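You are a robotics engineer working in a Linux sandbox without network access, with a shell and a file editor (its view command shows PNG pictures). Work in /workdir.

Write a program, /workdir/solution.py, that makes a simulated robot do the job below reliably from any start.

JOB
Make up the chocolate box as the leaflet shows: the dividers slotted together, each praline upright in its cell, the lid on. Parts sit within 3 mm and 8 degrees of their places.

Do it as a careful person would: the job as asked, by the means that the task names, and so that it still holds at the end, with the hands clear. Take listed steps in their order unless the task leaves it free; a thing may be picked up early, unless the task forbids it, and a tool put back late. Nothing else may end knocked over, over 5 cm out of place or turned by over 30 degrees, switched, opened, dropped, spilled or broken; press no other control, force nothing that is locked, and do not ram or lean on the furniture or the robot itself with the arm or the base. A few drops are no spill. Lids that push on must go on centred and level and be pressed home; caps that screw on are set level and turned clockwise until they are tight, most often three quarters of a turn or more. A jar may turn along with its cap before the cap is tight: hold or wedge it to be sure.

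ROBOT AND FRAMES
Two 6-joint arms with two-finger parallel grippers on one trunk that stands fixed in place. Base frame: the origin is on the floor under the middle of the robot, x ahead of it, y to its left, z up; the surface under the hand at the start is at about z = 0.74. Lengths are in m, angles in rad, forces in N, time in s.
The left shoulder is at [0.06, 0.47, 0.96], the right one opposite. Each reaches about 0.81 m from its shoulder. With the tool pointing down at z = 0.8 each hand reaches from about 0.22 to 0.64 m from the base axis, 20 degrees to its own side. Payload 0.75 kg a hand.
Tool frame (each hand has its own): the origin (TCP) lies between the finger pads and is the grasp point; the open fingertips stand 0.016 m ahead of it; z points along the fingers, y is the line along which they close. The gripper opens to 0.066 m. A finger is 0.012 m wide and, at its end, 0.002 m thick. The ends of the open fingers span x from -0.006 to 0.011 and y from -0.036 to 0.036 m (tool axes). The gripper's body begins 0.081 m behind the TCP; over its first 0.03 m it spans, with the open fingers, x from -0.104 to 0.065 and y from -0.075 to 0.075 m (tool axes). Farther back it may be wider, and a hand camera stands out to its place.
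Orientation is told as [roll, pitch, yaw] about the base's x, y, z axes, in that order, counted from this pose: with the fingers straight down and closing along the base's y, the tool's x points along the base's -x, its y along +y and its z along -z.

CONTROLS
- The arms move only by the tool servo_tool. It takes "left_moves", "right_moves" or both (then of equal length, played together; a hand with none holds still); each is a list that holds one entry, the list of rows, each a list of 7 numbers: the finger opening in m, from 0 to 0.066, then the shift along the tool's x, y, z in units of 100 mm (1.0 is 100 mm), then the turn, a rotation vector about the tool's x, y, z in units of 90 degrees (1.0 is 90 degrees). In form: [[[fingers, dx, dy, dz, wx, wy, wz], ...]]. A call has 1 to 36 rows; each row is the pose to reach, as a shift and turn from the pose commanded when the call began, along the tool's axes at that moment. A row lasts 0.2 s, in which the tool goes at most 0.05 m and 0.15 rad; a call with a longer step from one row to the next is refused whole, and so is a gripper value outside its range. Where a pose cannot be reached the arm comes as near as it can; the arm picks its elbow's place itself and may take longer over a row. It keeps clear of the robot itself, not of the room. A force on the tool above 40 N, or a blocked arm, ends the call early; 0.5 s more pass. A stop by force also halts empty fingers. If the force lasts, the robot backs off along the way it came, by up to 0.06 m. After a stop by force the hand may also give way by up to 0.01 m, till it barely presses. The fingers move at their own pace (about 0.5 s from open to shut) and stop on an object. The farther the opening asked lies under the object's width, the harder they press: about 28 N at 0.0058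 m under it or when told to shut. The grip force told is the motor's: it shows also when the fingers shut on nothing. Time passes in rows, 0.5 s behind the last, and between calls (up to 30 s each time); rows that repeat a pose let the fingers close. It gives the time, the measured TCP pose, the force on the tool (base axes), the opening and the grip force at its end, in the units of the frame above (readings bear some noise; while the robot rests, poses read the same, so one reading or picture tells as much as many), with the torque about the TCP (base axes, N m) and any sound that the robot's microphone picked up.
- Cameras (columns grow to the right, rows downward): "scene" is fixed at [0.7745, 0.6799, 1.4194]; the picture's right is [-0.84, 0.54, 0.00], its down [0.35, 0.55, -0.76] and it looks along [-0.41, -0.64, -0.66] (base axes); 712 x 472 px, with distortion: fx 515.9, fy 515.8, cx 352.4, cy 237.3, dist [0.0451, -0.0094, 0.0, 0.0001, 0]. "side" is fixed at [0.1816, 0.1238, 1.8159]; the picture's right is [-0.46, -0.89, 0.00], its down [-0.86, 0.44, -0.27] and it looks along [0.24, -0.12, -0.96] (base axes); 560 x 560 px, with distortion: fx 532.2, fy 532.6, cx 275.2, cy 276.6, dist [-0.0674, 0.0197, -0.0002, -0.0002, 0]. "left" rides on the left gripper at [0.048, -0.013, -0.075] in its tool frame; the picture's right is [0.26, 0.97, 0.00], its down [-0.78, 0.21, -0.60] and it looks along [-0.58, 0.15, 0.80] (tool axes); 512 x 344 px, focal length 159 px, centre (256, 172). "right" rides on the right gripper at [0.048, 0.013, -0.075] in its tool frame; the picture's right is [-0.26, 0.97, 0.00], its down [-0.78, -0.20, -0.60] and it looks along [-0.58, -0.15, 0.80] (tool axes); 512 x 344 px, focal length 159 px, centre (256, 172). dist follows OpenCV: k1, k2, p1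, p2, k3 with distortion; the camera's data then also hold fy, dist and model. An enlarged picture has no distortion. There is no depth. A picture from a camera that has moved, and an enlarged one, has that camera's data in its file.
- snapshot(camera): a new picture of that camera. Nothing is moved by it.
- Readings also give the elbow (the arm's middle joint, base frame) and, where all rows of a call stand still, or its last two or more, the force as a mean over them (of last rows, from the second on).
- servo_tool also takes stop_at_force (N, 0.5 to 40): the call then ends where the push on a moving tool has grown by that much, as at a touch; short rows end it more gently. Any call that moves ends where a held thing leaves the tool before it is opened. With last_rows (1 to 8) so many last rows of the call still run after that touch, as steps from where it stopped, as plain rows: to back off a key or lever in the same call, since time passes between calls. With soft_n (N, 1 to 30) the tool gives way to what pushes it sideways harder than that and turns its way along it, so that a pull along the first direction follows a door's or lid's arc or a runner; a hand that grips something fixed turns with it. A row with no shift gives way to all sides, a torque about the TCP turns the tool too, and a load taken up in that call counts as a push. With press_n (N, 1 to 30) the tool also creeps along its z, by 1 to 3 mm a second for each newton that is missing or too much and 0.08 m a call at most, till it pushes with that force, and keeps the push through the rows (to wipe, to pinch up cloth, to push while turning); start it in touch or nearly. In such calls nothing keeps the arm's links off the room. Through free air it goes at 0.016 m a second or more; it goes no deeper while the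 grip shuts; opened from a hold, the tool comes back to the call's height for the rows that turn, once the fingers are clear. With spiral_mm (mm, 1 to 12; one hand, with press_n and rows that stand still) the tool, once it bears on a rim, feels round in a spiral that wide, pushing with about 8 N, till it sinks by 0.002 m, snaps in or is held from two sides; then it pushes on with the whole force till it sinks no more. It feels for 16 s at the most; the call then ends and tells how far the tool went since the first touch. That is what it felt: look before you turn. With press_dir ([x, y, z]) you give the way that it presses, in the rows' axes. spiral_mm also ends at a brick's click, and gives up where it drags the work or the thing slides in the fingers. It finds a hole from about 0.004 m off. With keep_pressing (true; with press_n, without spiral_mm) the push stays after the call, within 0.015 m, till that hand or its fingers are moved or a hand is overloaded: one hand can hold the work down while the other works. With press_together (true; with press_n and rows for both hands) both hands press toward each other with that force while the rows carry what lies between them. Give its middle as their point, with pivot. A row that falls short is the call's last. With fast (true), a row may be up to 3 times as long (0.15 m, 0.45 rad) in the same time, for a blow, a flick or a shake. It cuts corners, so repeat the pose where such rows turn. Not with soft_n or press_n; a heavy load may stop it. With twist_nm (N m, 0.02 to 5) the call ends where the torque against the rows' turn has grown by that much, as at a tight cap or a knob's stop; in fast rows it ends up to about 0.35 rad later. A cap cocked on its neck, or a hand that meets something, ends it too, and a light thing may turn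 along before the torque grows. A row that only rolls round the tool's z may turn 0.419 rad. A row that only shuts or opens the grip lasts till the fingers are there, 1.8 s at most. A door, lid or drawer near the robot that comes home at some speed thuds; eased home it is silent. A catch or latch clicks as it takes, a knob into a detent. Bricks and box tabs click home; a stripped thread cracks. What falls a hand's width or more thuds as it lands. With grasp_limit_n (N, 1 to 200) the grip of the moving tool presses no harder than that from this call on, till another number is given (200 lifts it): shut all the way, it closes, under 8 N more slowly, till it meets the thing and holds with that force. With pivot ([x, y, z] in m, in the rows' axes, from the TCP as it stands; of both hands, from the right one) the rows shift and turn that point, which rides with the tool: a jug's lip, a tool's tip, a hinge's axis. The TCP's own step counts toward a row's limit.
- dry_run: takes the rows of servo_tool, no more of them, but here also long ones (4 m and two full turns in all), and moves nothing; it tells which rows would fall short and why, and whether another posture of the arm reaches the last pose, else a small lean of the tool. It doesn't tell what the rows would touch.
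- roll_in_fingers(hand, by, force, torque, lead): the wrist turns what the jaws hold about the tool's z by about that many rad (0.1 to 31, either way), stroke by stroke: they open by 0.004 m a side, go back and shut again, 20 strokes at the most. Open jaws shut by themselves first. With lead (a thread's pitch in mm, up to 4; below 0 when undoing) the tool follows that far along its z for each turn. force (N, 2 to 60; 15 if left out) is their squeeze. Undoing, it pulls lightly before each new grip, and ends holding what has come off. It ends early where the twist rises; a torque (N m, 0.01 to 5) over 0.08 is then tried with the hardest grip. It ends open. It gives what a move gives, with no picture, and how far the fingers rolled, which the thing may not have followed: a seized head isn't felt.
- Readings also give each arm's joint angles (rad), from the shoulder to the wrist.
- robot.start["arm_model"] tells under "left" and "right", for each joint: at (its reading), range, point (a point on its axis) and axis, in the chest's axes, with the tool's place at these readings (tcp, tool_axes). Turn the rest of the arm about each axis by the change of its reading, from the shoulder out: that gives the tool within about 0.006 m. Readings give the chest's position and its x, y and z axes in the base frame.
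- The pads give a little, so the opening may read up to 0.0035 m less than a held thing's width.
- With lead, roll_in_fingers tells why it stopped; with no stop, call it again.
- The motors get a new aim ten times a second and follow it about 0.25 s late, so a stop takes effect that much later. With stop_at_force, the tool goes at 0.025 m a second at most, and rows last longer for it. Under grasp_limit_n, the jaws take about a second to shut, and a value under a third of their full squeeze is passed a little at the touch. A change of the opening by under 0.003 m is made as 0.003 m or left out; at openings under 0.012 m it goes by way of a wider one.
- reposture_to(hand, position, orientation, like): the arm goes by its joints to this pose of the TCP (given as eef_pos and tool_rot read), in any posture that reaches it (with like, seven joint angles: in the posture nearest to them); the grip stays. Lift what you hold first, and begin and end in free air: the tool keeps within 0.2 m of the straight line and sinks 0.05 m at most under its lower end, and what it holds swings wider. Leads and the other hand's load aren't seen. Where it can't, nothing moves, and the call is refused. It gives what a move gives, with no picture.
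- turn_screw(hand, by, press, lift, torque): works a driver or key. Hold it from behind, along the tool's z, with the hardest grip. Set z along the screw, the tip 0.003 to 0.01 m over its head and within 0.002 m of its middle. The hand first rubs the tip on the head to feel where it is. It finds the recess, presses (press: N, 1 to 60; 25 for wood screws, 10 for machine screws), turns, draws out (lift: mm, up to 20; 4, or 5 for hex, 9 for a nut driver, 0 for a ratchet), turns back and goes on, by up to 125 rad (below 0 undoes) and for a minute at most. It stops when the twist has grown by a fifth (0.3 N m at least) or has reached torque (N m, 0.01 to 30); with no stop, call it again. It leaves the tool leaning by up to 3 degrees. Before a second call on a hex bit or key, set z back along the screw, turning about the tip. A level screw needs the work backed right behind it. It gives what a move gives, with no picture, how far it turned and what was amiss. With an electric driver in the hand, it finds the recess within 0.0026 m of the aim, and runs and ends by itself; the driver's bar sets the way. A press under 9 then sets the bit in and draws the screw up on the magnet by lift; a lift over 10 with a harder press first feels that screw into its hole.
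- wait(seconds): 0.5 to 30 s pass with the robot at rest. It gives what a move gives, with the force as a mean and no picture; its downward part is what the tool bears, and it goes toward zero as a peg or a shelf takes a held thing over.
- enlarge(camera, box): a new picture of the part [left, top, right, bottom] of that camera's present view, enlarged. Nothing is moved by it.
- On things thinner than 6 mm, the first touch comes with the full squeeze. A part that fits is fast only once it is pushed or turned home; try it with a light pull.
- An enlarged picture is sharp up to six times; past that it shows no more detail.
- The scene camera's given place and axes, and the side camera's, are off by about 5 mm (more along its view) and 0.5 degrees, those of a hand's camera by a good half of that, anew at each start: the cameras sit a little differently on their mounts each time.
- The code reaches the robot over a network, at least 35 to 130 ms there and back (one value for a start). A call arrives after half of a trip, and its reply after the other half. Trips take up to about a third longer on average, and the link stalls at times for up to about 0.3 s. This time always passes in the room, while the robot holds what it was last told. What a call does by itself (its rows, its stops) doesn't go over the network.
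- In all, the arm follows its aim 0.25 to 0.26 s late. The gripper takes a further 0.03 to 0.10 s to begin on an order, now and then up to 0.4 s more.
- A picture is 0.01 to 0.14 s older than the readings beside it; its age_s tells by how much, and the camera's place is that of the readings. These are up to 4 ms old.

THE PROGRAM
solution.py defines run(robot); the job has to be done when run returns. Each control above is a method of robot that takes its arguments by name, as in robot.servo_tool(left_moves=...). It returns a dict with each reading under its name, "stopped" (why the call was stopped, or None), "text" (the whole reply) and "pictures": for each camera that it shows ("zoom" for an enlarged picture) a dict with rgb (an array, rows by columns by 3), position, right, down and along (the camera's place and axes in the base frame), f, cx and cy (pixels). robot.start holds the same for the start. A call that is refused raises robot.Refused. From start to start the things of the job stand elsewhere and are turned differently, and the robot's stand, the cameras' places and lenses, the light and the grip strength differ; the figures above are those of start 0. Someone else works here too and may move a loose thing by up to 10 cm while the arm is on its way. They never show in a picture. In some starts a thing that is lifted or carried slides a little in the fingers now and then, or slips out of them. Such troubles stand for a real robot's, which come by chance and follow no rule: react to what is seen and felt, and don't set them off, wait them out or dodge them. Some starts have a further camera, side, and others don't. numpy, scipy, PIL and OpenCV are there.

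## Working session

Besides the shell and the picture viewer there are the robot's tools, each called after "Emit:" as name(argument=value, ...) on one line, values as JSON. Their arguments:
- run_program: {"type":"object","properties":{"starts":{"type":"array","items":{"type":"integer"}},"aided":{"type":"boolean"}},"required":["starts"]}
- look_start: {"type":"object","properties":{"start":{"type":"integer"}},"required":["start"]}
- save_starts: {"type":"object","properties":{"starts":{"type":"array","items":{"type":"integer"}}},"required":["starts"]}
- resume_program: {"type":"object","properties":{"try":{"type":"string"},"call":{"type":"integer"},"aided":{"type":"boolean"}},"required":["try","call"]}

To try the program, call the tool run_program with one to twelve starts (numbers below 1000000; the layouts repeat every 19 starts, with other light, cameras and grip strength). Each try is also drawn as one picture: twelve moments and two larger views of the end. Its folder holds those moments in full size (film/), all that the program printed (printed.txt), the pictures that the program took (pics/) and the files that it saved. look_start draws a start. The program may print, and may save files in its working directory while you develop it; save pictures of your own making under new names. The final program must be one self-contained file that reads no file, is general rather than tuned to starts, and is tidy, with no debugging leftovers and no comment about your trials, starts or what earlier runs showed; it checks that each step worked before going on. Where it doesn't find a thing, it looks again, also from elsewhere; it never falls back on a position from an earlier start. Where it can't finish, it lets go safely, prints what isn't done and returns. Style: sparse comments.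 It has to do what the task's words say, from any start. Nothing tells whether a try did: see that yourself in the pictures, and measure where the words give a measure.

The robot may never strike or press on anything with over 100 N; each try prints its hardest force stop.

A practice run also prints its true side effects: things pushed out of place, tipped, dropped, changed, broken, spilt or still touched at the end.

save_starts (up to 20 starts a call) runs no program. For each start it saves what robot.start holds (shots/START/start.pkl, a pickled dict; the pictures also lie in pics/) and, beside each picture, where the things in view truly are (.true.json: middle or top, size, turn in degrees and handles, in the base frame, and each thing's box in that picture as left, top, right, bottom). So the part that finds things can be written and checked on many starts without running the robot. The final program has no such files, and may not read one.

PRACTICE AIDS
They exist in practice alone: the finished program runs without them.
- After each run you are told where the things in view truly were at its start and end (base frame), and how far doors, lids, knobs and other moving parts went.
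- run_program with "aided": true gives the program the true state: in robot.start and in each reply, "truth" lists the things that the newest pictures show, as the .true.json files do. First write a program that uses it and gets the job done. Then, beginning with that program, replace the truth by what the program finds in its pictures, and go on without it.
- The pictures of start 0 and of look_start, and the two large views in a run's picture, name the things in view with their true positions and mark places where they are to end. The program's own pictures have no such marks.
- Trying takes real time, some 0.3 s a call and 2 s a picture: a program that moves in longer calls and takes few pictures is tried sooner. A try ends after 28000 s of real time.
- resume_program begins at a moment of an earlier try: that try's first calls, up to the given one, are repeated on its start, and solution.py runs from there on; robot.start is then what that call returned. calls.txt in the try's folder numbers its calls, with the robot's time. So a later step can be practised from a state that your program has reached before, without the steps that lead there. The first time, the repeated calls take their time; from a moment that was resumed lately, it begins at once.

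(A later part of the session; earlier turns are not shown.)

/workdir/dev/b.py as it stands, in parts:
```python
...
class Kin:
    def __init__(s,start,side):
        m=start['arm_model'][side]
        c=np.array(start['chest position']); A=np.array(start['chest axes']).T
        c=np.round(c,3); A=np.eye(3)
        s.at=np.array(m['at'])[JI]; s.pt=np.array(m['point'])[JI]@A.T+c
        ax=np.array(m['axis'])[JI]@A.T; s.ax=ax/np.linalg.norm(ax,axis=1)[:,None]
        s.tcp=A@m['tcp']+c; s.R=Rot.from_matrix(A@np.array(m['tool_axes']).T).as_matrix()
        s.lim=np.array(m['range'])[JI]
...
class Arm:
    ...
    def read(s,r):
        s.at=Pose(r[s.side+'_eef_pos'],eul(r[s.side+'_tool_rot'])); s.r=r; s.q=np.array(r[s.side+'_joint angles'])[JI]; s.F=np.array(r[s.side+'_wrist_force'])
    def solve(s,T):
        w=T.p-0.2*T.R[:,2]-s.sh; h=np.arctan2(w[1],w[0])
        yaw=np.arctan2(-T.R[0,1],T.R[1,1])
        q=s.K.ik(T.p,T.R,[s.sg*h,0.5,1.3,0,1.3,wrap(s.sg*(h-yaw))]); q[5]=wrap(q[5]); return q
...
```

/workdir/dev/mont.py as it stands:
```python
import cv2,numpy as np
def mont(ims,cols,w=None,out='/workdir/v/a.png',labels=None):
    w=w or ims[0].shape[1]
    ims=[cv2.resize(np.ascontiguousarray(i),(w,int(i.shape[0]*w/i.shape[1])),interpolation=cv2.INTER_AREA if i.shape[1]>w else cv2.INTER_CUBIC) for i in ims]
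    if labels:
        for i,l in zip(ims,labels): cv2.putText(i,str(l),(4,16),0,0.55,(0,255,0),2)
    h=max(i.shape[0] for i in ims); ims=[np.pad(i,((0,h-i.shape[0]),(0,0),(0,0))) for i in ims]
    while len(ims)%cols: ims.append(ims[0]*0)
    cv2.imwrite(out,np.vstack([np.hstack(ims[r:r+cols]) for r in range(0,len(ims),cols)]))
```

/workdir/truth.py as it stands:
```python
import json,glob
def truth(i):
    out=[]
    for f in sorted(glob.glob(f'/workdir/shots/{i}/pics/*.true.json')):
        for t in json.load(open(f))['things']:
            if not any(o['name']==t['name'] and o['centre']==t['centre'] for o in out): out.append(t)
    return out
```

View /workdir/v/a.png

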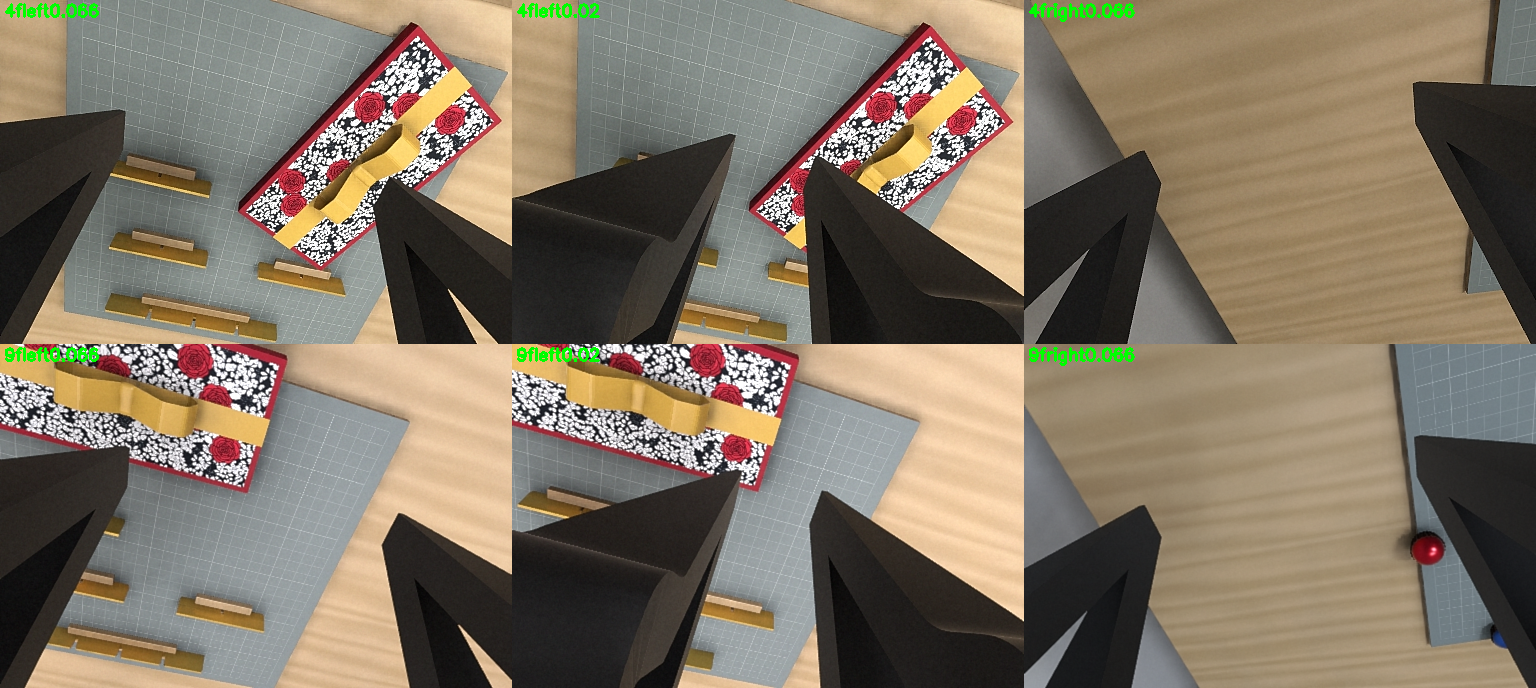

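```bash
mkdir -p /workdir/src; cd /workdir/src; cat > 10_geom.py <<'E'
"""Makes up the chocolate box: dividers, pralines, lid."""
import cv2
import numpy as np
from scipy.optimize import least_squares
from scipy.spatial import ConvexHull
from scipy.spatial.transform import Rotation

MM = 1e-3
DEG = np.pi / 180
UP = np.array([0.0, 0.0, 1.0])


class Trouble(Exception):
    """A step did not work out."""


# ---------------------------------------------------------------- geometry

def turn(vector):
    return cv2.Rodrigues(np.array(vector, float))[0]


def turn_of(R):
    return Rotation.from_matrix(R).as_rotvec()


def about_z(angle):
    return turn([0, 0, angle])


def wrap(angle, period=2 * np.pi):
    return (angle + period / 2) % period - period / 2


def norm(v):
    return float(np.linalg.norm(v))


def heading(v):
    return float(np.arctan2(v[1], v[0]))


def pointing_down(yaw, lean=0.0):
    """Tool axes that face along yaw, with the fingers leaning forward by lean."""
    return about_z(yaw) @ turn([0, -lean, 0]) @ np.diag([-1.0, 1.0, -1.0])


class Pose:
    def __init__(self, p=(0, 0, 0), R=np.eye(3)):
        self.p, self.R = np.array(p, float), np.array(R, float)

    def __matmul__(self, other):
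        if isinstance(other, Pose):
            return Pose(self.p + self.R @ other.p, self.R @ other.R)
        return np.asarray(other, float) @ self.R.T + self.p

    def __add__(self, shift):
        return Pose(self.p + shift, self.R)

    @property
    def inv(self):
        return Pose(-self.R.T @ self.p, self.R.T)

    @property
    def yaw(self):
        return heading(self.R[:, 0])

    @property
    def tilt(self):
        return float(np.arccos(np.clip(self.R[2, 2], -1, 1)))

    @property
    def vector(self):
        return np.r_[self.p, turn_of(self.R)]


def moved(vector):
    return Pose(vector[:3], turn(vector[3:]))


def flat(x, y, z, yaw):
    return Pose([x, y, z], about_z(yaw))


E
cat > 20_vision.py <<'E'
# ---------------------------------------------------------------- pictures and model fitting

RED, GOLD, BLUE, WHITE, DARK, MAT, OTHER = range(1, 8)


def ramp(x, low, high):
    return np.clip((x - low) / (high - low), 0, 1)


def likeness(rgb, stuff):
    """Grows the more a colour looks like this stuff; only differences count for DARK and WHITE."""
    log = np.log(rgb + 12.0)
    red, yellow = log[..., 0] - log[..., 1], log[..., 1] - log[..., 2]
    if stuff == RED:
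        return ramp(red, 0.35, 0.8)
    if stuff == GOLD:
        return ramp(yellow, 0.3, 0.6) * ramp(red, 0.85, 0.6)
    if stuff == BLUE:
        return ramp(yellow, -0.15, -0.45)
    if stuff == MAT:
        return ramp(red + 0.5 * yellow, 0.14, 0.02) * ramp(rgb.max(-1), 45, 70)
    if stuff == WHITE:
        return 1.5 * log.min(-1)
    return -1.2 * log.max(-1)


class View:
    def __init__(self, picture):
        self.rgb = picture["rgb"].astype(np.float32)
        axes = np.array([picture["right"], picture["down"], picture["along"]]).T
        self.pose = Pose(picture["position"], Rotation.from_matrix(axes).as_matrix())
        self.f = picture["f"]
        self.centre = np.array([picture["cx"], picture["cy"]]) - 0.5
        self.dist = picture.get("dist", (0, 0))
        self.size = np.array(self.rgb.shape[1::-1])
        self.hidden = np.zeros(self.rgb.shape[:2], np.uint8)

    def depth(self, points):
        return (np.asarray(points) - self.pose.p) @ self.pose.R[:, 2]

    def project(self, points):
        q = self.pose.inv @ points
        x = q[..., :2] / np.maximum(q[..., 2:], 2 * MM)
        if self.dist[0]:
            r = np.minimum((x * x).sum(-1, keepdims=True), 1.5)
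            x = x * (1 + self.dist[0] * r + self.dist[1] * r * r)
        return x * self.f + self.centre

    def rays(self, pixels):
        x = (np.asarray(pixels) - self.centre) / self.f
        return np.concatenate([x, np.ones_like(x[..., :1])], -1) @ self.pose.R.T

    def colours(self, pixels):
        u = np.asarray(pixels, np.float32)
        return cv2.remap(self.rgb, u[..., 0], u[..., 1], cv2.INTER_LINEAR, borderMode=cv2.BORDER_REPLICATE)

    def shows(self, pixels, margin=2):
        inside = (pixels >= margin).all(-1) & (pixels <= self.size - 1 - margin).all(-1)
        u = np.clip(np.round(pixels), 0, self.size - 1).astype(int)
        return inside & (self.hidden[u[..., 1], u[..., 0]] == 0)

    def paint(self, mask, points, value=1):
        outline = cv2.convexHull(np.round(np.clip(self.project(points), -2e4, 2e4) * 8).astype(np.int32))
        cv2.fillConvexPoly(mask, outline, value, cv2.LINE_8, 3)


class Part:
    """A convex solid of one stuff, from its corners in mm."""

    def __init__(self, corners, stuff):
        hull = ConvexHull(np.array(corners, float) * MM)
        self.stuff, self.corners = stuff, hull.points[hull.vertices]
        _, first, face = np.unique(hull.equations.round(6) + 0.0, axis=0, return_index=True, return_inverse=True)
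        face = face.ravel()
        self.planes = hull.equations[first]
        edges = [(np.delete(hull.simplices[i], k), face[i], face[j])
                 for i, row in enumerate(hull.neighbors) for k, j in enumerate(row) if face[i] < face[j]]
        self.edges = hull.points[np.array([e[0] for e in edges])]
        self.sides = np.array([e[1:] for e in edges])

    def outline(self, eye, step):
        """Points on the edges that bound the solid as seen from eye, and their directions."""
        front = self.planes[:, :3] @ eye + self.planes[:, 3] > 0
        edges = self.edges[front[self.sides[:, 0]] != front[self.sides[:, 1]]]
        along = edges[:, 1] - edges[:, 0]
        length = np.linalg.norm(along, axis=1)
        count = np.maximum(1, np.round(length / step)).astype(int)
        which = np.repeat(np.arange(len(edges)), count)
        share = (np.arange(len(which)) - (np.cumsum(count) - count)[which] + 0.5) / count[which]
        return edges[which, 0] + along[which] * share[:, None], (along / length[:, None])[which]

    def hit(self, eye, rays):
        speed = rays @ self.planes[:, :3].T
        t = -(self.planes[:, :3] @ eye + self.planes[:, 3]) / np.where(speed == 0, 1e-12, speed)
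        enter, leave = np.where(speed < 0, t, -np.inf).max(1), np.where(speed < 0, np.inf, t).min(1)
        return np.where((enter < leave) & (enter > 0), enter, np.inf)


def cast(bodies, eye, rays):
    depth, stuff = np.full(len(rays), np.inf), np.zeros(len(rays), int)
    for shape, pose in bodies:
        local_eye, local_rays = pose.inv @ eye, rays @ pose.R
        for part in shape:
            t = part.hit(local_eye, local_rays)
            stuff[t < depth] = part.stuff
            depth = np.minimum(depth, t)
    return depth, stuff


def contour(view, shape, pose, stuff, step, others=()):
    """Visible border of a stuff: model points, pixels, outward normals, depths."""
    found = [part.outline(pose.inv @ view.pose.p, step) for part in shape]
    points, along = np.vstack([f[0] for f in found]), np.vstack([f[1] for f in found])
    pixels, depth = view.project(pose @ points), view.depth(pose @ points)
    tangent = view.project(pose @ (points + along * 1e-4)) - pixels
    length = np.linalg.norm(tangent, axis=1)
    keep = (depth > 0.02) & (length * depth > 0.1e-4 * view.f) & view.shows(pixels, 3)
    points, pixels, depth = points[keep], pixels[keep], depth[keep]
    normal = tangent[keep][:, ::-1] * [-1, 1] / length[keep, None]
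    aside = normal * (3e-5 * view.f / depth)[:, None]
    bodies = [(shape, pose), *others]
    (t0, s0), (t1, s1) = (cast(bodies, view.pose.p, view.rays(pixels + k * aside)) for k in (-1, 1))
    keep = ((s0 == stuff) != (s1 == stuff)) & (np.minimum(t0, t1) > depth - 1.2 * MM)
    normal = np.where((s0 == stuff)[:, None], normal, -normal)
    return points[keep], pixels[keep], normal[keep], depth[keep]


def find_edges(view, pixels, normal, stuff, reach):
    """Where, along each normal and within reach pixels, the stuff ends."""
    m = 4
    x = np.arange(-2 * int(reach + 4), 2 * int(reach + 4) + 1) * 0.5
    line = pixels[:, None] + x[None, :, None] * normal[:, None]
    tangent = (normal[:, ::-1] * [-1, 1])[:, None]
    rgb = sum(view.colours(line + k * tangent) for k in (-1, 0, 1)) / 3
    like = likeness(rgb, stuff)

    def at(values, k):
        return values[:, m + 1 + k:len(x) - m - 1 + k]

    drop = np.minimum(np.maximum(at(like, -m), at(like, -2)) - at(like, m), 1)
    slope = np.linalg.norm(at(rgb, 1) - at(rgb, -1), axis=-1)
    score = np.where(drop > 0.3, drop * np.sqrt(slope), 0) * np.exp(-0.5 * (at(x[None], 0) / reach) ** 2)
    best = score.argmax(1) + m + 1
    window = rgb[np.arange(len(rgb))[:, None], best[:, None] + np.arange(-m - 1, m + 2)]
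    rise = (window * (window[:, -2] - window[:, 1])[:, None]).sum(-1)
    rise = rise[:, 2:] - rise[:, :-2]
    rise = np.maximum(rise - 0.35 * rise.max(1, keepdims=True), 0)
    offset = x[best] + (rise * np.arange(-m, m + 1) * 0.5).sum(1) / (rise.sum(1) + 1e-6)
    edge = pixels + offset[:, None] * normal
    return edge, (score.max(1) > 0.8) & view.shows(edge + 2 * normal) & view.shows(edge - 2 * normal)


class Fit:
    """Pose of a shape that best explains its borders in the views.

    sigma: how far (m, rad, in the shape's axes) it may lie from the guess; reach: search widths in mm."""

    def __init__(self, views, shape, guess, stuffs, sigma, reach=(4, 2, 1), step=2 * MM, others=()):
        self.pose, self.share, self.count, self.info = guess, 0.0, 0, np.zeros((6, 6))
        stiff = 1 / np.array(sigma) ** 2
        for width in reach:
            self.marks, expected = [], 0
            for view in views:
                for stuff in stuffs:
                    points, pixels, normal, depth = contour(view, shape, self.pose, stuff, step, others)
                    if len(points):
                        wide = max(2.0, width * MM * view.f / np.median(depth))
                        edge, ok = find_edges(view, pixels, normal, stuff, wide)
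                        self.marks.append((view, points[ok], edge[ok], normal[ok]))
                        expected += len(points)
            if sum(len(mark[1]) for mark in self.marks) < 8:
                return
            for k in range(7):
                slopes, miss, noise = self.misses()
                scale = np.maximum(1.5 * noise, 0.6 * width * MM * 0.7 ** k)
                weight = 0.25 / (noise * (1 + (miss / scale) ** 2)) ** 2
                self.info = slopes.T @ (slopes * weight[:, None])
                pull = slopes.T @ (weight * miss) + stiff * (self.pose.inv @ guess).vector
                self.pose = self.pose @ moved(np.linalg.solve(self.info + np.diag(stiff), pull))
        self.count = int((np.abs(miss) < 3 * noise).sum())
        self.share = self.count / expected

    def misses(self):
        slopes, miss, noise = [], [], []
        for view, points, edge, normal in self.marks:
            q = view.pose.inv @ (self.pose @ points)
            pixel = q[:, 2] / view.f
            out = np.c_[normal, -(normal * q[:, :2]).sum(1) / q[:, 2]] @ view.pose.R.T @ self.pose.R
            slopes.append(np.c_[out, np.cross(points, out)])
            miss.append(((edge - view.project(self.pose @ points)) * normal).sum(1) * pixel)
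            noise.append(np.hypot(0.3 * pixel, 0.12 * MM))
        return np.vstack(slopes), np.concatenate(miss), np.concatenate(noise)


E
cat > ../dev/dbg.py <<'E'
import sys,glob,pickle,time,json
sys.path[:0]=['/workdir','/workdir/dev']
exec(''.join(open(f).read() for f in sorted(glob.glob('/workdir/src/*.py'))))
from mont import mont
from truth import truth
np.set_printoptions(suppress=True,linewidth=200,precision=2)
Pose.__repr__=lambda s:'<%s %s>'%((s.p*1e3).round(1),np.degrees(turn_of(s.R)).round(1))
def draw(view,items=(),fits=(),k=2,hidden=True):
    im=view.rgb.astype(np.uint8)[...,::-1].copy()
    if hidden: im[view.hidden>0,0]=np.minimum(im[view.hidden>0,0].astype(int)+60,255)
    im=cv2.resize(im,None,fx=k,fy=k,interpolation=cv2.INTER_CUBIC)
    pt=lambda a:tuple(np.round(((a+.5)*k-.5)*16).astype(int))
    for f in fits:
        for v,P,e,n in getattr(f,'marks',[]):
            if v is view:
                for a in e: cv2.circle(im,pt(a),20,(255,0,0),-1,cv2.LINE_AA,4)
    for shape,pose in items:
        for st in set(p.stuff for p in shape):
            for a in contour(view,shape,pose,st,0.0012,[i for i in items if i[1] is not pose])[1]: cv2.circle(im,pt(a),10,(0,255,0),-1,cv2.LINE_AA,4)
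    return im
def start(i): return pickle.load(open(f'/workdir/shots/{i}/start.pkl','rb'))
E
cd ../dev; cat > t6.py <<'E'
from dbg import *
mount={(4,'left'):([2.59,.51,-1.17],[.12,-.08,.03]),(4,'right'):([-3.05,.6,-2.38],[.16,.16,.03]),(9,'left'):([1.59,-.67,-.94],[0,.05,-.03]),(9,'right'):([-2,.49,-2.39],[-.19,.35,.03]),(17,'left'):([.64,2.1,-1.15],[-.04,.14,-.04]),(17,'right'):([-.32,1.62,-.99],[.13,-.05,-.06])}
def tips(g,x):
    x0,x1,t,a,b,c,T=x
    return [Part([(xx,s*(g/2+y),16) for xx in (x0,x1) for y in (0,t)]+[(xx,s*(g/2+y),-14) for xx in (x0-a,x1+b) for y in (c,T)],DARK) for s in (-1,1)]
D={}
for (st,side),(mp,mr) in mount.items():
    Z=pickle.load(open(f'../runs/007_start{st}/z.pkl','rb')); s0=start(st)
    X=Pose(s0[side+'_eef_pos'],Rotation.from_euler('xyz',s0[side+'_tool_rot']).as_matrix()@pointing_down(0)).inv@View(s0['pictures'][side]).pose
    D[st,side]=[]
    for g in (0.066,0.04,0.02):
        v=View(Z[f'f{side}{g}']); v.pose=Pose(X.p+np.array(mp)*MM,turn(np.array(mr)*DEG)@X.R)
        v.hidden[:]=1; v.paint(v.hidden,np.array([(x,y,z) for x in (-16,20) for y in (-48,48) for z in (0,22)])*MM,0)
        D[st,side].append((v,min(g*1e3,65.9)))
def cost(x,show=False):
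    r=[]
    for k,vs in D.items():
        for v,g in vs:
            f=Fit([v],tips(g,x),Pose(),[DARK],[.004]*3+[1e-4]*3,reach=(3,1.5),step=0.7*MM) if g>60 else None
            if f: p=f.pose
            f=Fit([v],tips(g,x),p,[DARK],[1e-6]*6,reach=(1,),step=0.7*MM); m=f.misses()[1]*1e3
            r.append(np.mean(np.minimum(np.abs(m),.6)))
            if show and g>60: print(k,p,round(f.share,2),r[-1]); IM.append(draw(v,[(tips(g,x),p)],[f],1))
    return np.mean(r)
from scipy.optimize import minimize
x0=np.array([-3,8.5,1.5,11,9,1.2,13])
s=minimize(cost,x0,method='Nelder-Mead',options=dict(maxfev=220,initial_simplex=np.vstack([x0,x0+np.eye(7)*1.0])))
IM=[];print(s.x,cost(s.x,True)); mont(IM,3)
E
time python3 t6.py
```

```text
(4, 'left') <[-0.2  0.5 -0.6] [-0. -0.  0.]> 0.51 0.0988611063327369
(4, 'right') <[0.6 0.2 0.8] [-0.  0.  0.]> 0.51 0.03772788719732762
(9, 'left') <[ 1.3  0.5 -0.2] [ 0.  0. -0.]> 0.58 0.16743066753968047
(9, 'right') <[-0.1  0.6 -1.3] [-0.  0.  0.]> 0.5 0.024179715689918
(17, 'left') <[ 0.8  0.7 -0.2] [-0.  0. -0.]> 0.52 0.08681975210676675
(17, 'right') <[ 1.2  0.6 -0.7] [ 0.  0. -0.]> 0.51 0.0320565561289495
[-2.89 12.35  3.12  9.94  7.57  2.59 11.57] 0.1247565972179246
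real	0m22.366s
user	0m22.076s
sys	0m0.308s
```

View /workdir/v/a.png

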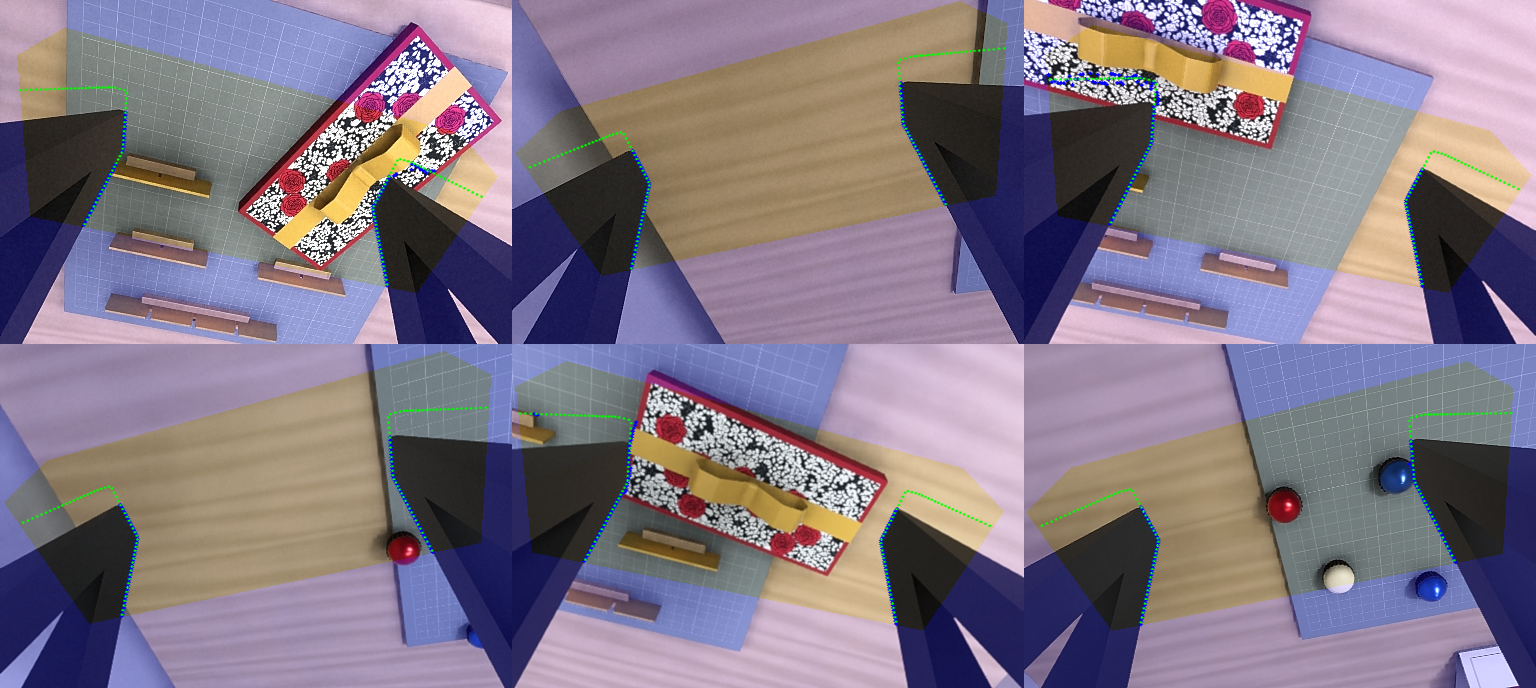

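```bash
cd /workdir && ls && cat src/10_geom.py
```

```text
dev
pics
runs
shots
solution.py
src
start0
truth.py
v
"""Makes up the chocolate box: dividers, pralines, lid."""
import cv2
import numpy as np
from scipy.optimize import least_squares
from scipy.spatial import ConvexHull
from scipy.spatial.transform import Rotation

MM = 1e-3
DEG = np.pi / 180
UP = np.array([0.0, 0.0, 1.0])


class Trouble(Exception):
    """A step did not work out."""


# ---------------------------------------------------------------- geometry

def turn(vector):
    return cv2.Rodrigues(np.array(vector, float))[0]


def turn_of(R):
    return Rotation.from_matrix(R).as_rotvec()


def about_z(angle):
    return turn([0, 0, angle])


def wrap(angle, period=2 * np.pi):
    return (angle + period / 2) % period - period / 2


def norm(v):
    return float(np.linalg.norm(v))


def heading(v):
    return float(np.arctan2(v[1], v[0]))


def pointing_down(yaw, lean=0.0):
    """Tool axes that face along yaw, with the fingers leaning forward by lean."""
    return about_z(yaw) @ turn([0, -lean, 0]) @ np.diag([-1.0, 1.0, -1.0])


class Pose:
    def __init__(self, p=(0, 0, 0), R=np.eye(3)):
        self.p, self.R = np.array(p, float), np.array(R, float)

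    def __matmul__(self, other):
        if isinstance(other, Pose):
            return Pose(self.p + self.R @ other.p, self.R @ other.R)
        return np.asarray(other, float) @ self.R.T + self.p

    def __add__(self, shift):
        return Pose(self.p + shift, self.R)

    @property
    def inv(self):
        return Pose(-self.R.T @ self.p, self.R.T)

    @property
    def yaw(self):
        return heading(self.R[:, 0])

    @property
    def tilt(self):
        return float(np.arccos(np.clip(self.R[2, 2], -1, 1)))

    @property
    def vector(self):
        return np.r_[self.p, turn_of(self.R)]


def moved(vector):
    return Pose(vector[:3], turn(vector[3:]))


def flat(x, y, z, yaw):
    return Pose([x, y, z], about_z(yaw))
```

```bash
cd /workdir && cat src/20_vision.py && cat dev/dbg.py && cat dev/mont.py && cat truth.py
```

```text
# ---------------------------------------------------------------- pictures and model fitting

RED, GOLD, BLUE, WHITE, DARK, MAT, OTHER = range(1, 8)


def ramp(x, low, high):
    return np.clip((x - low) / (high - low), 0, 1)


def likeness(rgb, stuff):
    """Grows the more a colour looks like this stuff; only differences count for DARK and WHITE."""
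    log = np.log(rgb + 12.0)
    red, yellow = log[..., 0] - log[..., 1], log[..., 1] - log[..., 2]
    if stuff == RED:
        return ramp(red, 0.35, 0.8)
    if stuff == GOLD:
        return ramp(yellow, 0.3, 0.6) * ramp(red, 0.85, 0.6)
    if stuff == BLUE:
        return ramp(yellow, -0.15, -0.45)
    if stuff == MAT:
        return ramp(red + 0.5 * yellow, 0.14, 0.02) * ramp(rgb.max(-1), 45, 70)
    if stuff == WHITE:
        return 1.5 * log.min(-1)
    return -1.2 * log.max(-1)


class View:
    def __init__(self, picture):
        self.rgb = picture["rgb"].astype(np.float32)
        axes = np.array([picture["right"], picture["down"], picture["along"]]).T
        self.pose = Pose(picture["position"], Rotation.from_matrix(axes).as_matrix())
        self.f = picture["f"]
        self.centre = np.array([picture["cx"], picture["cy"]]) - 0.5
        self.dist = picture.get("dist", (0, 0))
        self.size = np.array(self.rgb.shape[1::-1])
        self.hidden = np.zeros(self.rgb.shape[:2], np.uint8)

    def depth(self, points):
        return (np.asarray(points) - self.pose.p) @ self.pose.R[:, 2]

    def project(self, points):
        q = self.pose.inv @ points
        x = q[..., :2] / np.maximum(q[..., 2:], 2 * MM)
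        if self.dist[0]:
            r = np.minimum((x * x).sum(-1, keepdims=True), 1.5)
            x = x * (1 + self.dist[0] * r + self.dist[1] * r * r)
        return x * self.f + self.centre

    def rays(self, pixels):
        x = (np.asarray(pixels) - self.centre) / self.f
        return np.concatenate([x, np.ones_like(x[..., :1])], -1) @ self.pose.R.T

    def colours(self, pixels):
        u = np.asarray(pixels, np.float32)
        return cv2.remap(self.rgb, u[..., 0], u[..., 1], cv2.INTER_LINEAR, borderMode=cv2.BORDER_REPLICATE)

    def shows(self, pixels, margin=2):
        inside = (pixels >= margin).all(-1) & (pixels <= self.size - 1 - margin).all(-1)
        u = np.clip(np.round(pixels), 0, self.size - 1).astype(int)
        return inside & (self.hidden[u[..., 1], u[..., 0]] == 0)

    def paint(self, mask, points, value=1):
        outline = cv2.convexHull(np.round(np.clip(self.project(points), -2e4, 2e4) * 8).astype(np.int32))
        cv2.fillConvexPoly(mask, outline, value, cv2.LINE_8, 3)


class Part:
    """A convex solid of one stuff, from its corners in mm."""

    def __init__(self, corners, stuff):
        hull = ConvexHull(np.array(corners, float) * MM)
        self.stuff, self.corners = stuff, hull.points[hull.vertices]
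        _, first, face = np.unique(hull.equations.round(6) + 0.0, axis=0, return_index=True, return_inverse=True)
        face = face.ravel()
        self.planes = hull.equations[first]
        edges = [(np.delete(hull.simplices[i], k), face[i], face[j])
                 for i, row in enumerate(hull.neighbors) for k, j in enumerate(row) if face[i] < face[j]]
        self.edges = hull.points[np.array([e[0] for e in edges])]
        self.sides = np.array([e[1:] for e in edges])

    def outline(self, eye, step):
        """Points on the edges that bound the solid as seen from eye, and their directions."""
        front = self.planes[:, :3] @ eye + self.planes[:, 3] > 0
        edges = self.edges[front[self.sides[:, 0]] != front[self.sides[:, 1]]]
        along = edges[:, 1] - edges[:, 0]
        length = np.linalg.norm(along, axis=1)
        count = np.maximum(1, np.round(length / step)).astype(int)
        which = np.repeat(np.arange(len(edges)), count)
        share = (np.arange(len(which)) - (np.cumsum(count) - count)[which] + 0.5) / count[which]
        return edges[which, 0] + along[which] * share[:, None], (along / length[:, None])[which]

    def hit(self, eye, rays):
        speed = rays @ self.planes[:, :3].T
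        t = -(self.planes[:, :3] @ eye + self.planes[:, 3]) / np.where(speed == 0, 1e-12, speed)
        enter, leave = np.where(speed < 0, t, -np.inf).max(1), np.where(speed < 0, np.inf, t).min(1)
        return np.where((enter < leave) & (enter > 0), enter, np.inf)


def cast(bodies, eye, rays):
    depth, stuff = np.full(len(rays), np.inf), np.zeros(len(rays), int)
    for shape, pose in bodies:
        local_eye, local_rays = pose.inv @ eye, rays @ pose.R
        for part in shape:
            t = part.hit(local_eye, local_rays)
            stuff[t < depth] = part.stuff
            depth = np.minimum(depth, t)
    return depth, stuff


def contour(view, shape, pose, stuff, step, others=()):
    """Visible border of a stuff: model points, pixels, outward normals, depths."""
    found = [part.outline(pose.inv @ view.pose.p, step) for part in shape]
    points, along = np.vstack([f[0] for f in found]), np.vstack([f[1] for f in found])
    pixels, depth = view.project(pose @ points), view.depth(pose @ points)
    tangent = view.project(pose @ (points + along * 1e-4)) - pixels
    length = np.linalg.norm(tangent, axis=1)
    keep = (depth > 0.02) & (length * depth > 0.1e-4 * view.f) & view.shows(pixels, 3)
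    points, pixels, depth = points[keep], pixels[keep], depth[keep]
    normal = tangent[keep][:, ::-1] * [-1, 1] / length[keep, None]
    aside = normal * (3e-5 * view.f / depth)[:, None]
    bodies = [(shape, pose), *others]
    (t0, s0), (t1, s1) = (cast(bodies, view.pose.p, view.rays(pixels + k * aside)) for k in (-1, 1))
    keep = ((s0 == stuff) != (s1 == stuff)) & (np.minimum(t0, t1) > depth - 1.2 * MM)
    normal = np.where((s0 == stuff)[:, None], normal, -normal)
    return points[keep], pixels[keep], normal[keep], depth[keep]


def find_edges(view, pixels, normal, stuff, reach):
    """Where, along each normal and within reach pixels, the stuff ends."""
    m = 4
    x = np.arange(-2 * int(reach + 4), 2 * int(reach + 4) + 1) * 0.5
    line = pixels[:, None] + x[None, :, None] * normal[:, None]
    tangent = (normal[:, ::-1] * [-1, 1])[:, None]
    rgb = sum(view.colours(line + k * tangent) for k in (-1, 0, 1)) / 3
    like = likeness(rgb, stuff)

    def at(values, k):
        return values[:, m + 1 + k:len(x) - m - 1 + k]

    drop = np.minimum(np.maximum(at(like, -m), at(like, -2)) - at(like, m), 1)
    slope = np.linalg.norm(at(rgb, 1) - at(rgb, -1), axis=-1)
    score = np.where(drop > 0.3, drop * np.sqrt(slope), 0) * np.exp(-0.5 * (at(x[None], 0) / reach) ** 2)
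    best = score.argmax(1) + m + 1
    window = rgb[np.arange(len(rgb))[:, None], best[:, None] + np.arange(-m - 1, m + 2)]
    rise = (window * (window[:, -2] - window[:, 1])[:, None]).sum(-1)
    rise = rise[:, 2:] - rise[:, :-2]
    rise = np.maximum(rise - 0.35 * rise.max(1, keepdims=True), 0)
    offset = x[best] + (rise * np.arange(-m, m + 1) * 0.5).sum(1) / (rise.sum(1) + 1e-6)
    edge = pixels + offset[:, None] * normal
    return edge, (score.max(1) > 0.8) & view.shows(edge + 2 * normal) & view.shows(edge - 2 * normal)


class Fit:
    """Pose of a shape that best explains its borders in the views.

    sigma: how far (m, rad, in the shape's axes) it may lie from the guess; reach: search widths in mm."""

    def __init__(self, views, shape, guess, stuffs, sigma, reach=(4, 2, 1), step=2 * MM, others=()):
        self.pose, self.share, self.count, self.info = guess, 0.0, 0, np.zeros((6, 6))
        stiff = 1 / np.array(sigma) ** 2
        for width in reach:
            self.marks, expected = [], 0
            for view in views:
                for stuff in stuffs:
                    points, pixels, normal, depth = contour(view, shape, self.pose, stuff, step, others)
                    if len(points):
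                        wide = max(2.0, width * MM * view.f / np.median(depth))
                        edge, ok = find_edges(view, pixels, normal, stuff, wide)
                        self.marks.append((view, points[ok], edge[ok], normal[ok]))
                        expected += len(points)
            if sum(len(mark[1]) for mark in self.marks) < 8:
                return
            for k in range(7):
                slopes, miss, noise = self.misses()
                scale = np.maximum(1.5 * noise, 0.6 * width * MM * 0.7 ** k)
                weight = 0.25 / (noise * (1 + (miss / scale) ** 2)) ** 2
                self.info = slopes.T @ (slopes * weight[:, None])
                pull = slopes.T @ (weight * miss) + stiff * (self.pose.inv @ guess).vector
                self.pose = self.pose @ moved(np.linalg.solve(self.info + np.diag(stiff), pull))
        self.count = int((np.abs(miss) < 3 * noise).sum())
        self.share = self.count / expected

    def misses(self):
        slopes, miss, noise = [], [], []
        for view, points, edge, normal in self.marks:
            q = view.pose.inv @ (self.pose @ points)
            pixel = q[:, 2] / view.f
            out = np.c_[normal, -(normal * q[:, :2]).sum(1) / q[:, 2]] @ view.pose.R.T @ self.pose.R
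            slopes.append(np.c_[out, np.cross(points, out)])
            miss.append(((edge - view.project(self.pose @ points)) * normal).sum(1) * pixel)
            noise.append(np.hypot(0.3 * pixel, 0.12 * MM))
        return np.vstack(slopes), np.concatenate(miss), np.concatenate(noise)


import sys,glob,pickle,time,json
sys.path[:0]=['/workdir','/workdir/dev']
exec(''.join(open(f).read() for f in sorted(glob.glob('/workdir/src/*.py'))))
from mont import mont
from truth import truth
np.set_printoptions(suppress=True,linewidth=200,precision=2)
Pose.__repr__=lambda s:'<%s %s>'%((s.p*1e3).round(1),np.degrees(turn_of(s.R)).round(1))
def draw(view,items=(),fits=(),k=2,hidden=True):
    im=view.rgb.astype(np.uint8)[...,::-1].copy()
    if hidden: im[view.hidden>0,0]=np.minimum(im[view.hidden>0,0].astype(int)+60,255)
    im=cv2.resize(im,None,fx=k,fy=k,interpolation=cv2.INTER_CUBIC)
    pt=lambda a:tuple(np.round(((a+.5)*k-.5)*16).astype(int))
    for f in fits:
        for v,P,e,n in getattr(f,'marks',[]):
            if v is view:
                for a in e: cv2.circle(im,pt(a),20,(255,0,0),-1,cv2.LINE_AA,4)
    for shape,pose in items:
        for st in set(p.stuff for p in shape):
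            for a in contour(view,shape,pose,st,0.0012,[i for i in items if i[1] is not pose])[1]: cv2.circle(im,pt(a),10,(0,255,0),-1,cv2.LINE_AA,4)
    return im
def start(i): return pickle.load(open(f'/workdir/shots/{i}/start.pkl','rb'))
import cv2,numpy as np
def mont(ims,cols,w=None,out='/workdir/v/a.png',labels=None):
    w=w or ims[0].shape[1]
    ims=[cv2.resize(np.ascontiguousarray(i),(w,int(i.shape[0]*w/i.shape[1])),interpolation=cv2.INTER_AREA if i.shape[1]>w else cv2.INTER_CUBIC) for i in ims]
    if labels:
        for i,l in zip(ims,labels): cv2.putText(i,str(l),(4,16),0,0.55,(0,255,0),2)
    h=max(i.shape[0] for i in ims); ims=[np.pad(i,((0,h-i.shape[0]),(0,0),(0,0))) for i in ims]
    while len(ims)%cols: ims.append(ims[0]*0)
    cv2.imwrite(out,np.vstack([np.hstack(ims[r:r+cols]) for r in range(0,len(ims),cols)]))
import json,glob
def truth(i):
    out=[]
    for f in sorted(glob.glob(f'/workdir/shots/{i}/pics/*.true.json')):
        for t in json.load(open(f))['things']:
            if not any(o['name']==t['name'] and o['centre']==t['centre'] for o in out): out.append(t)
    return out
```

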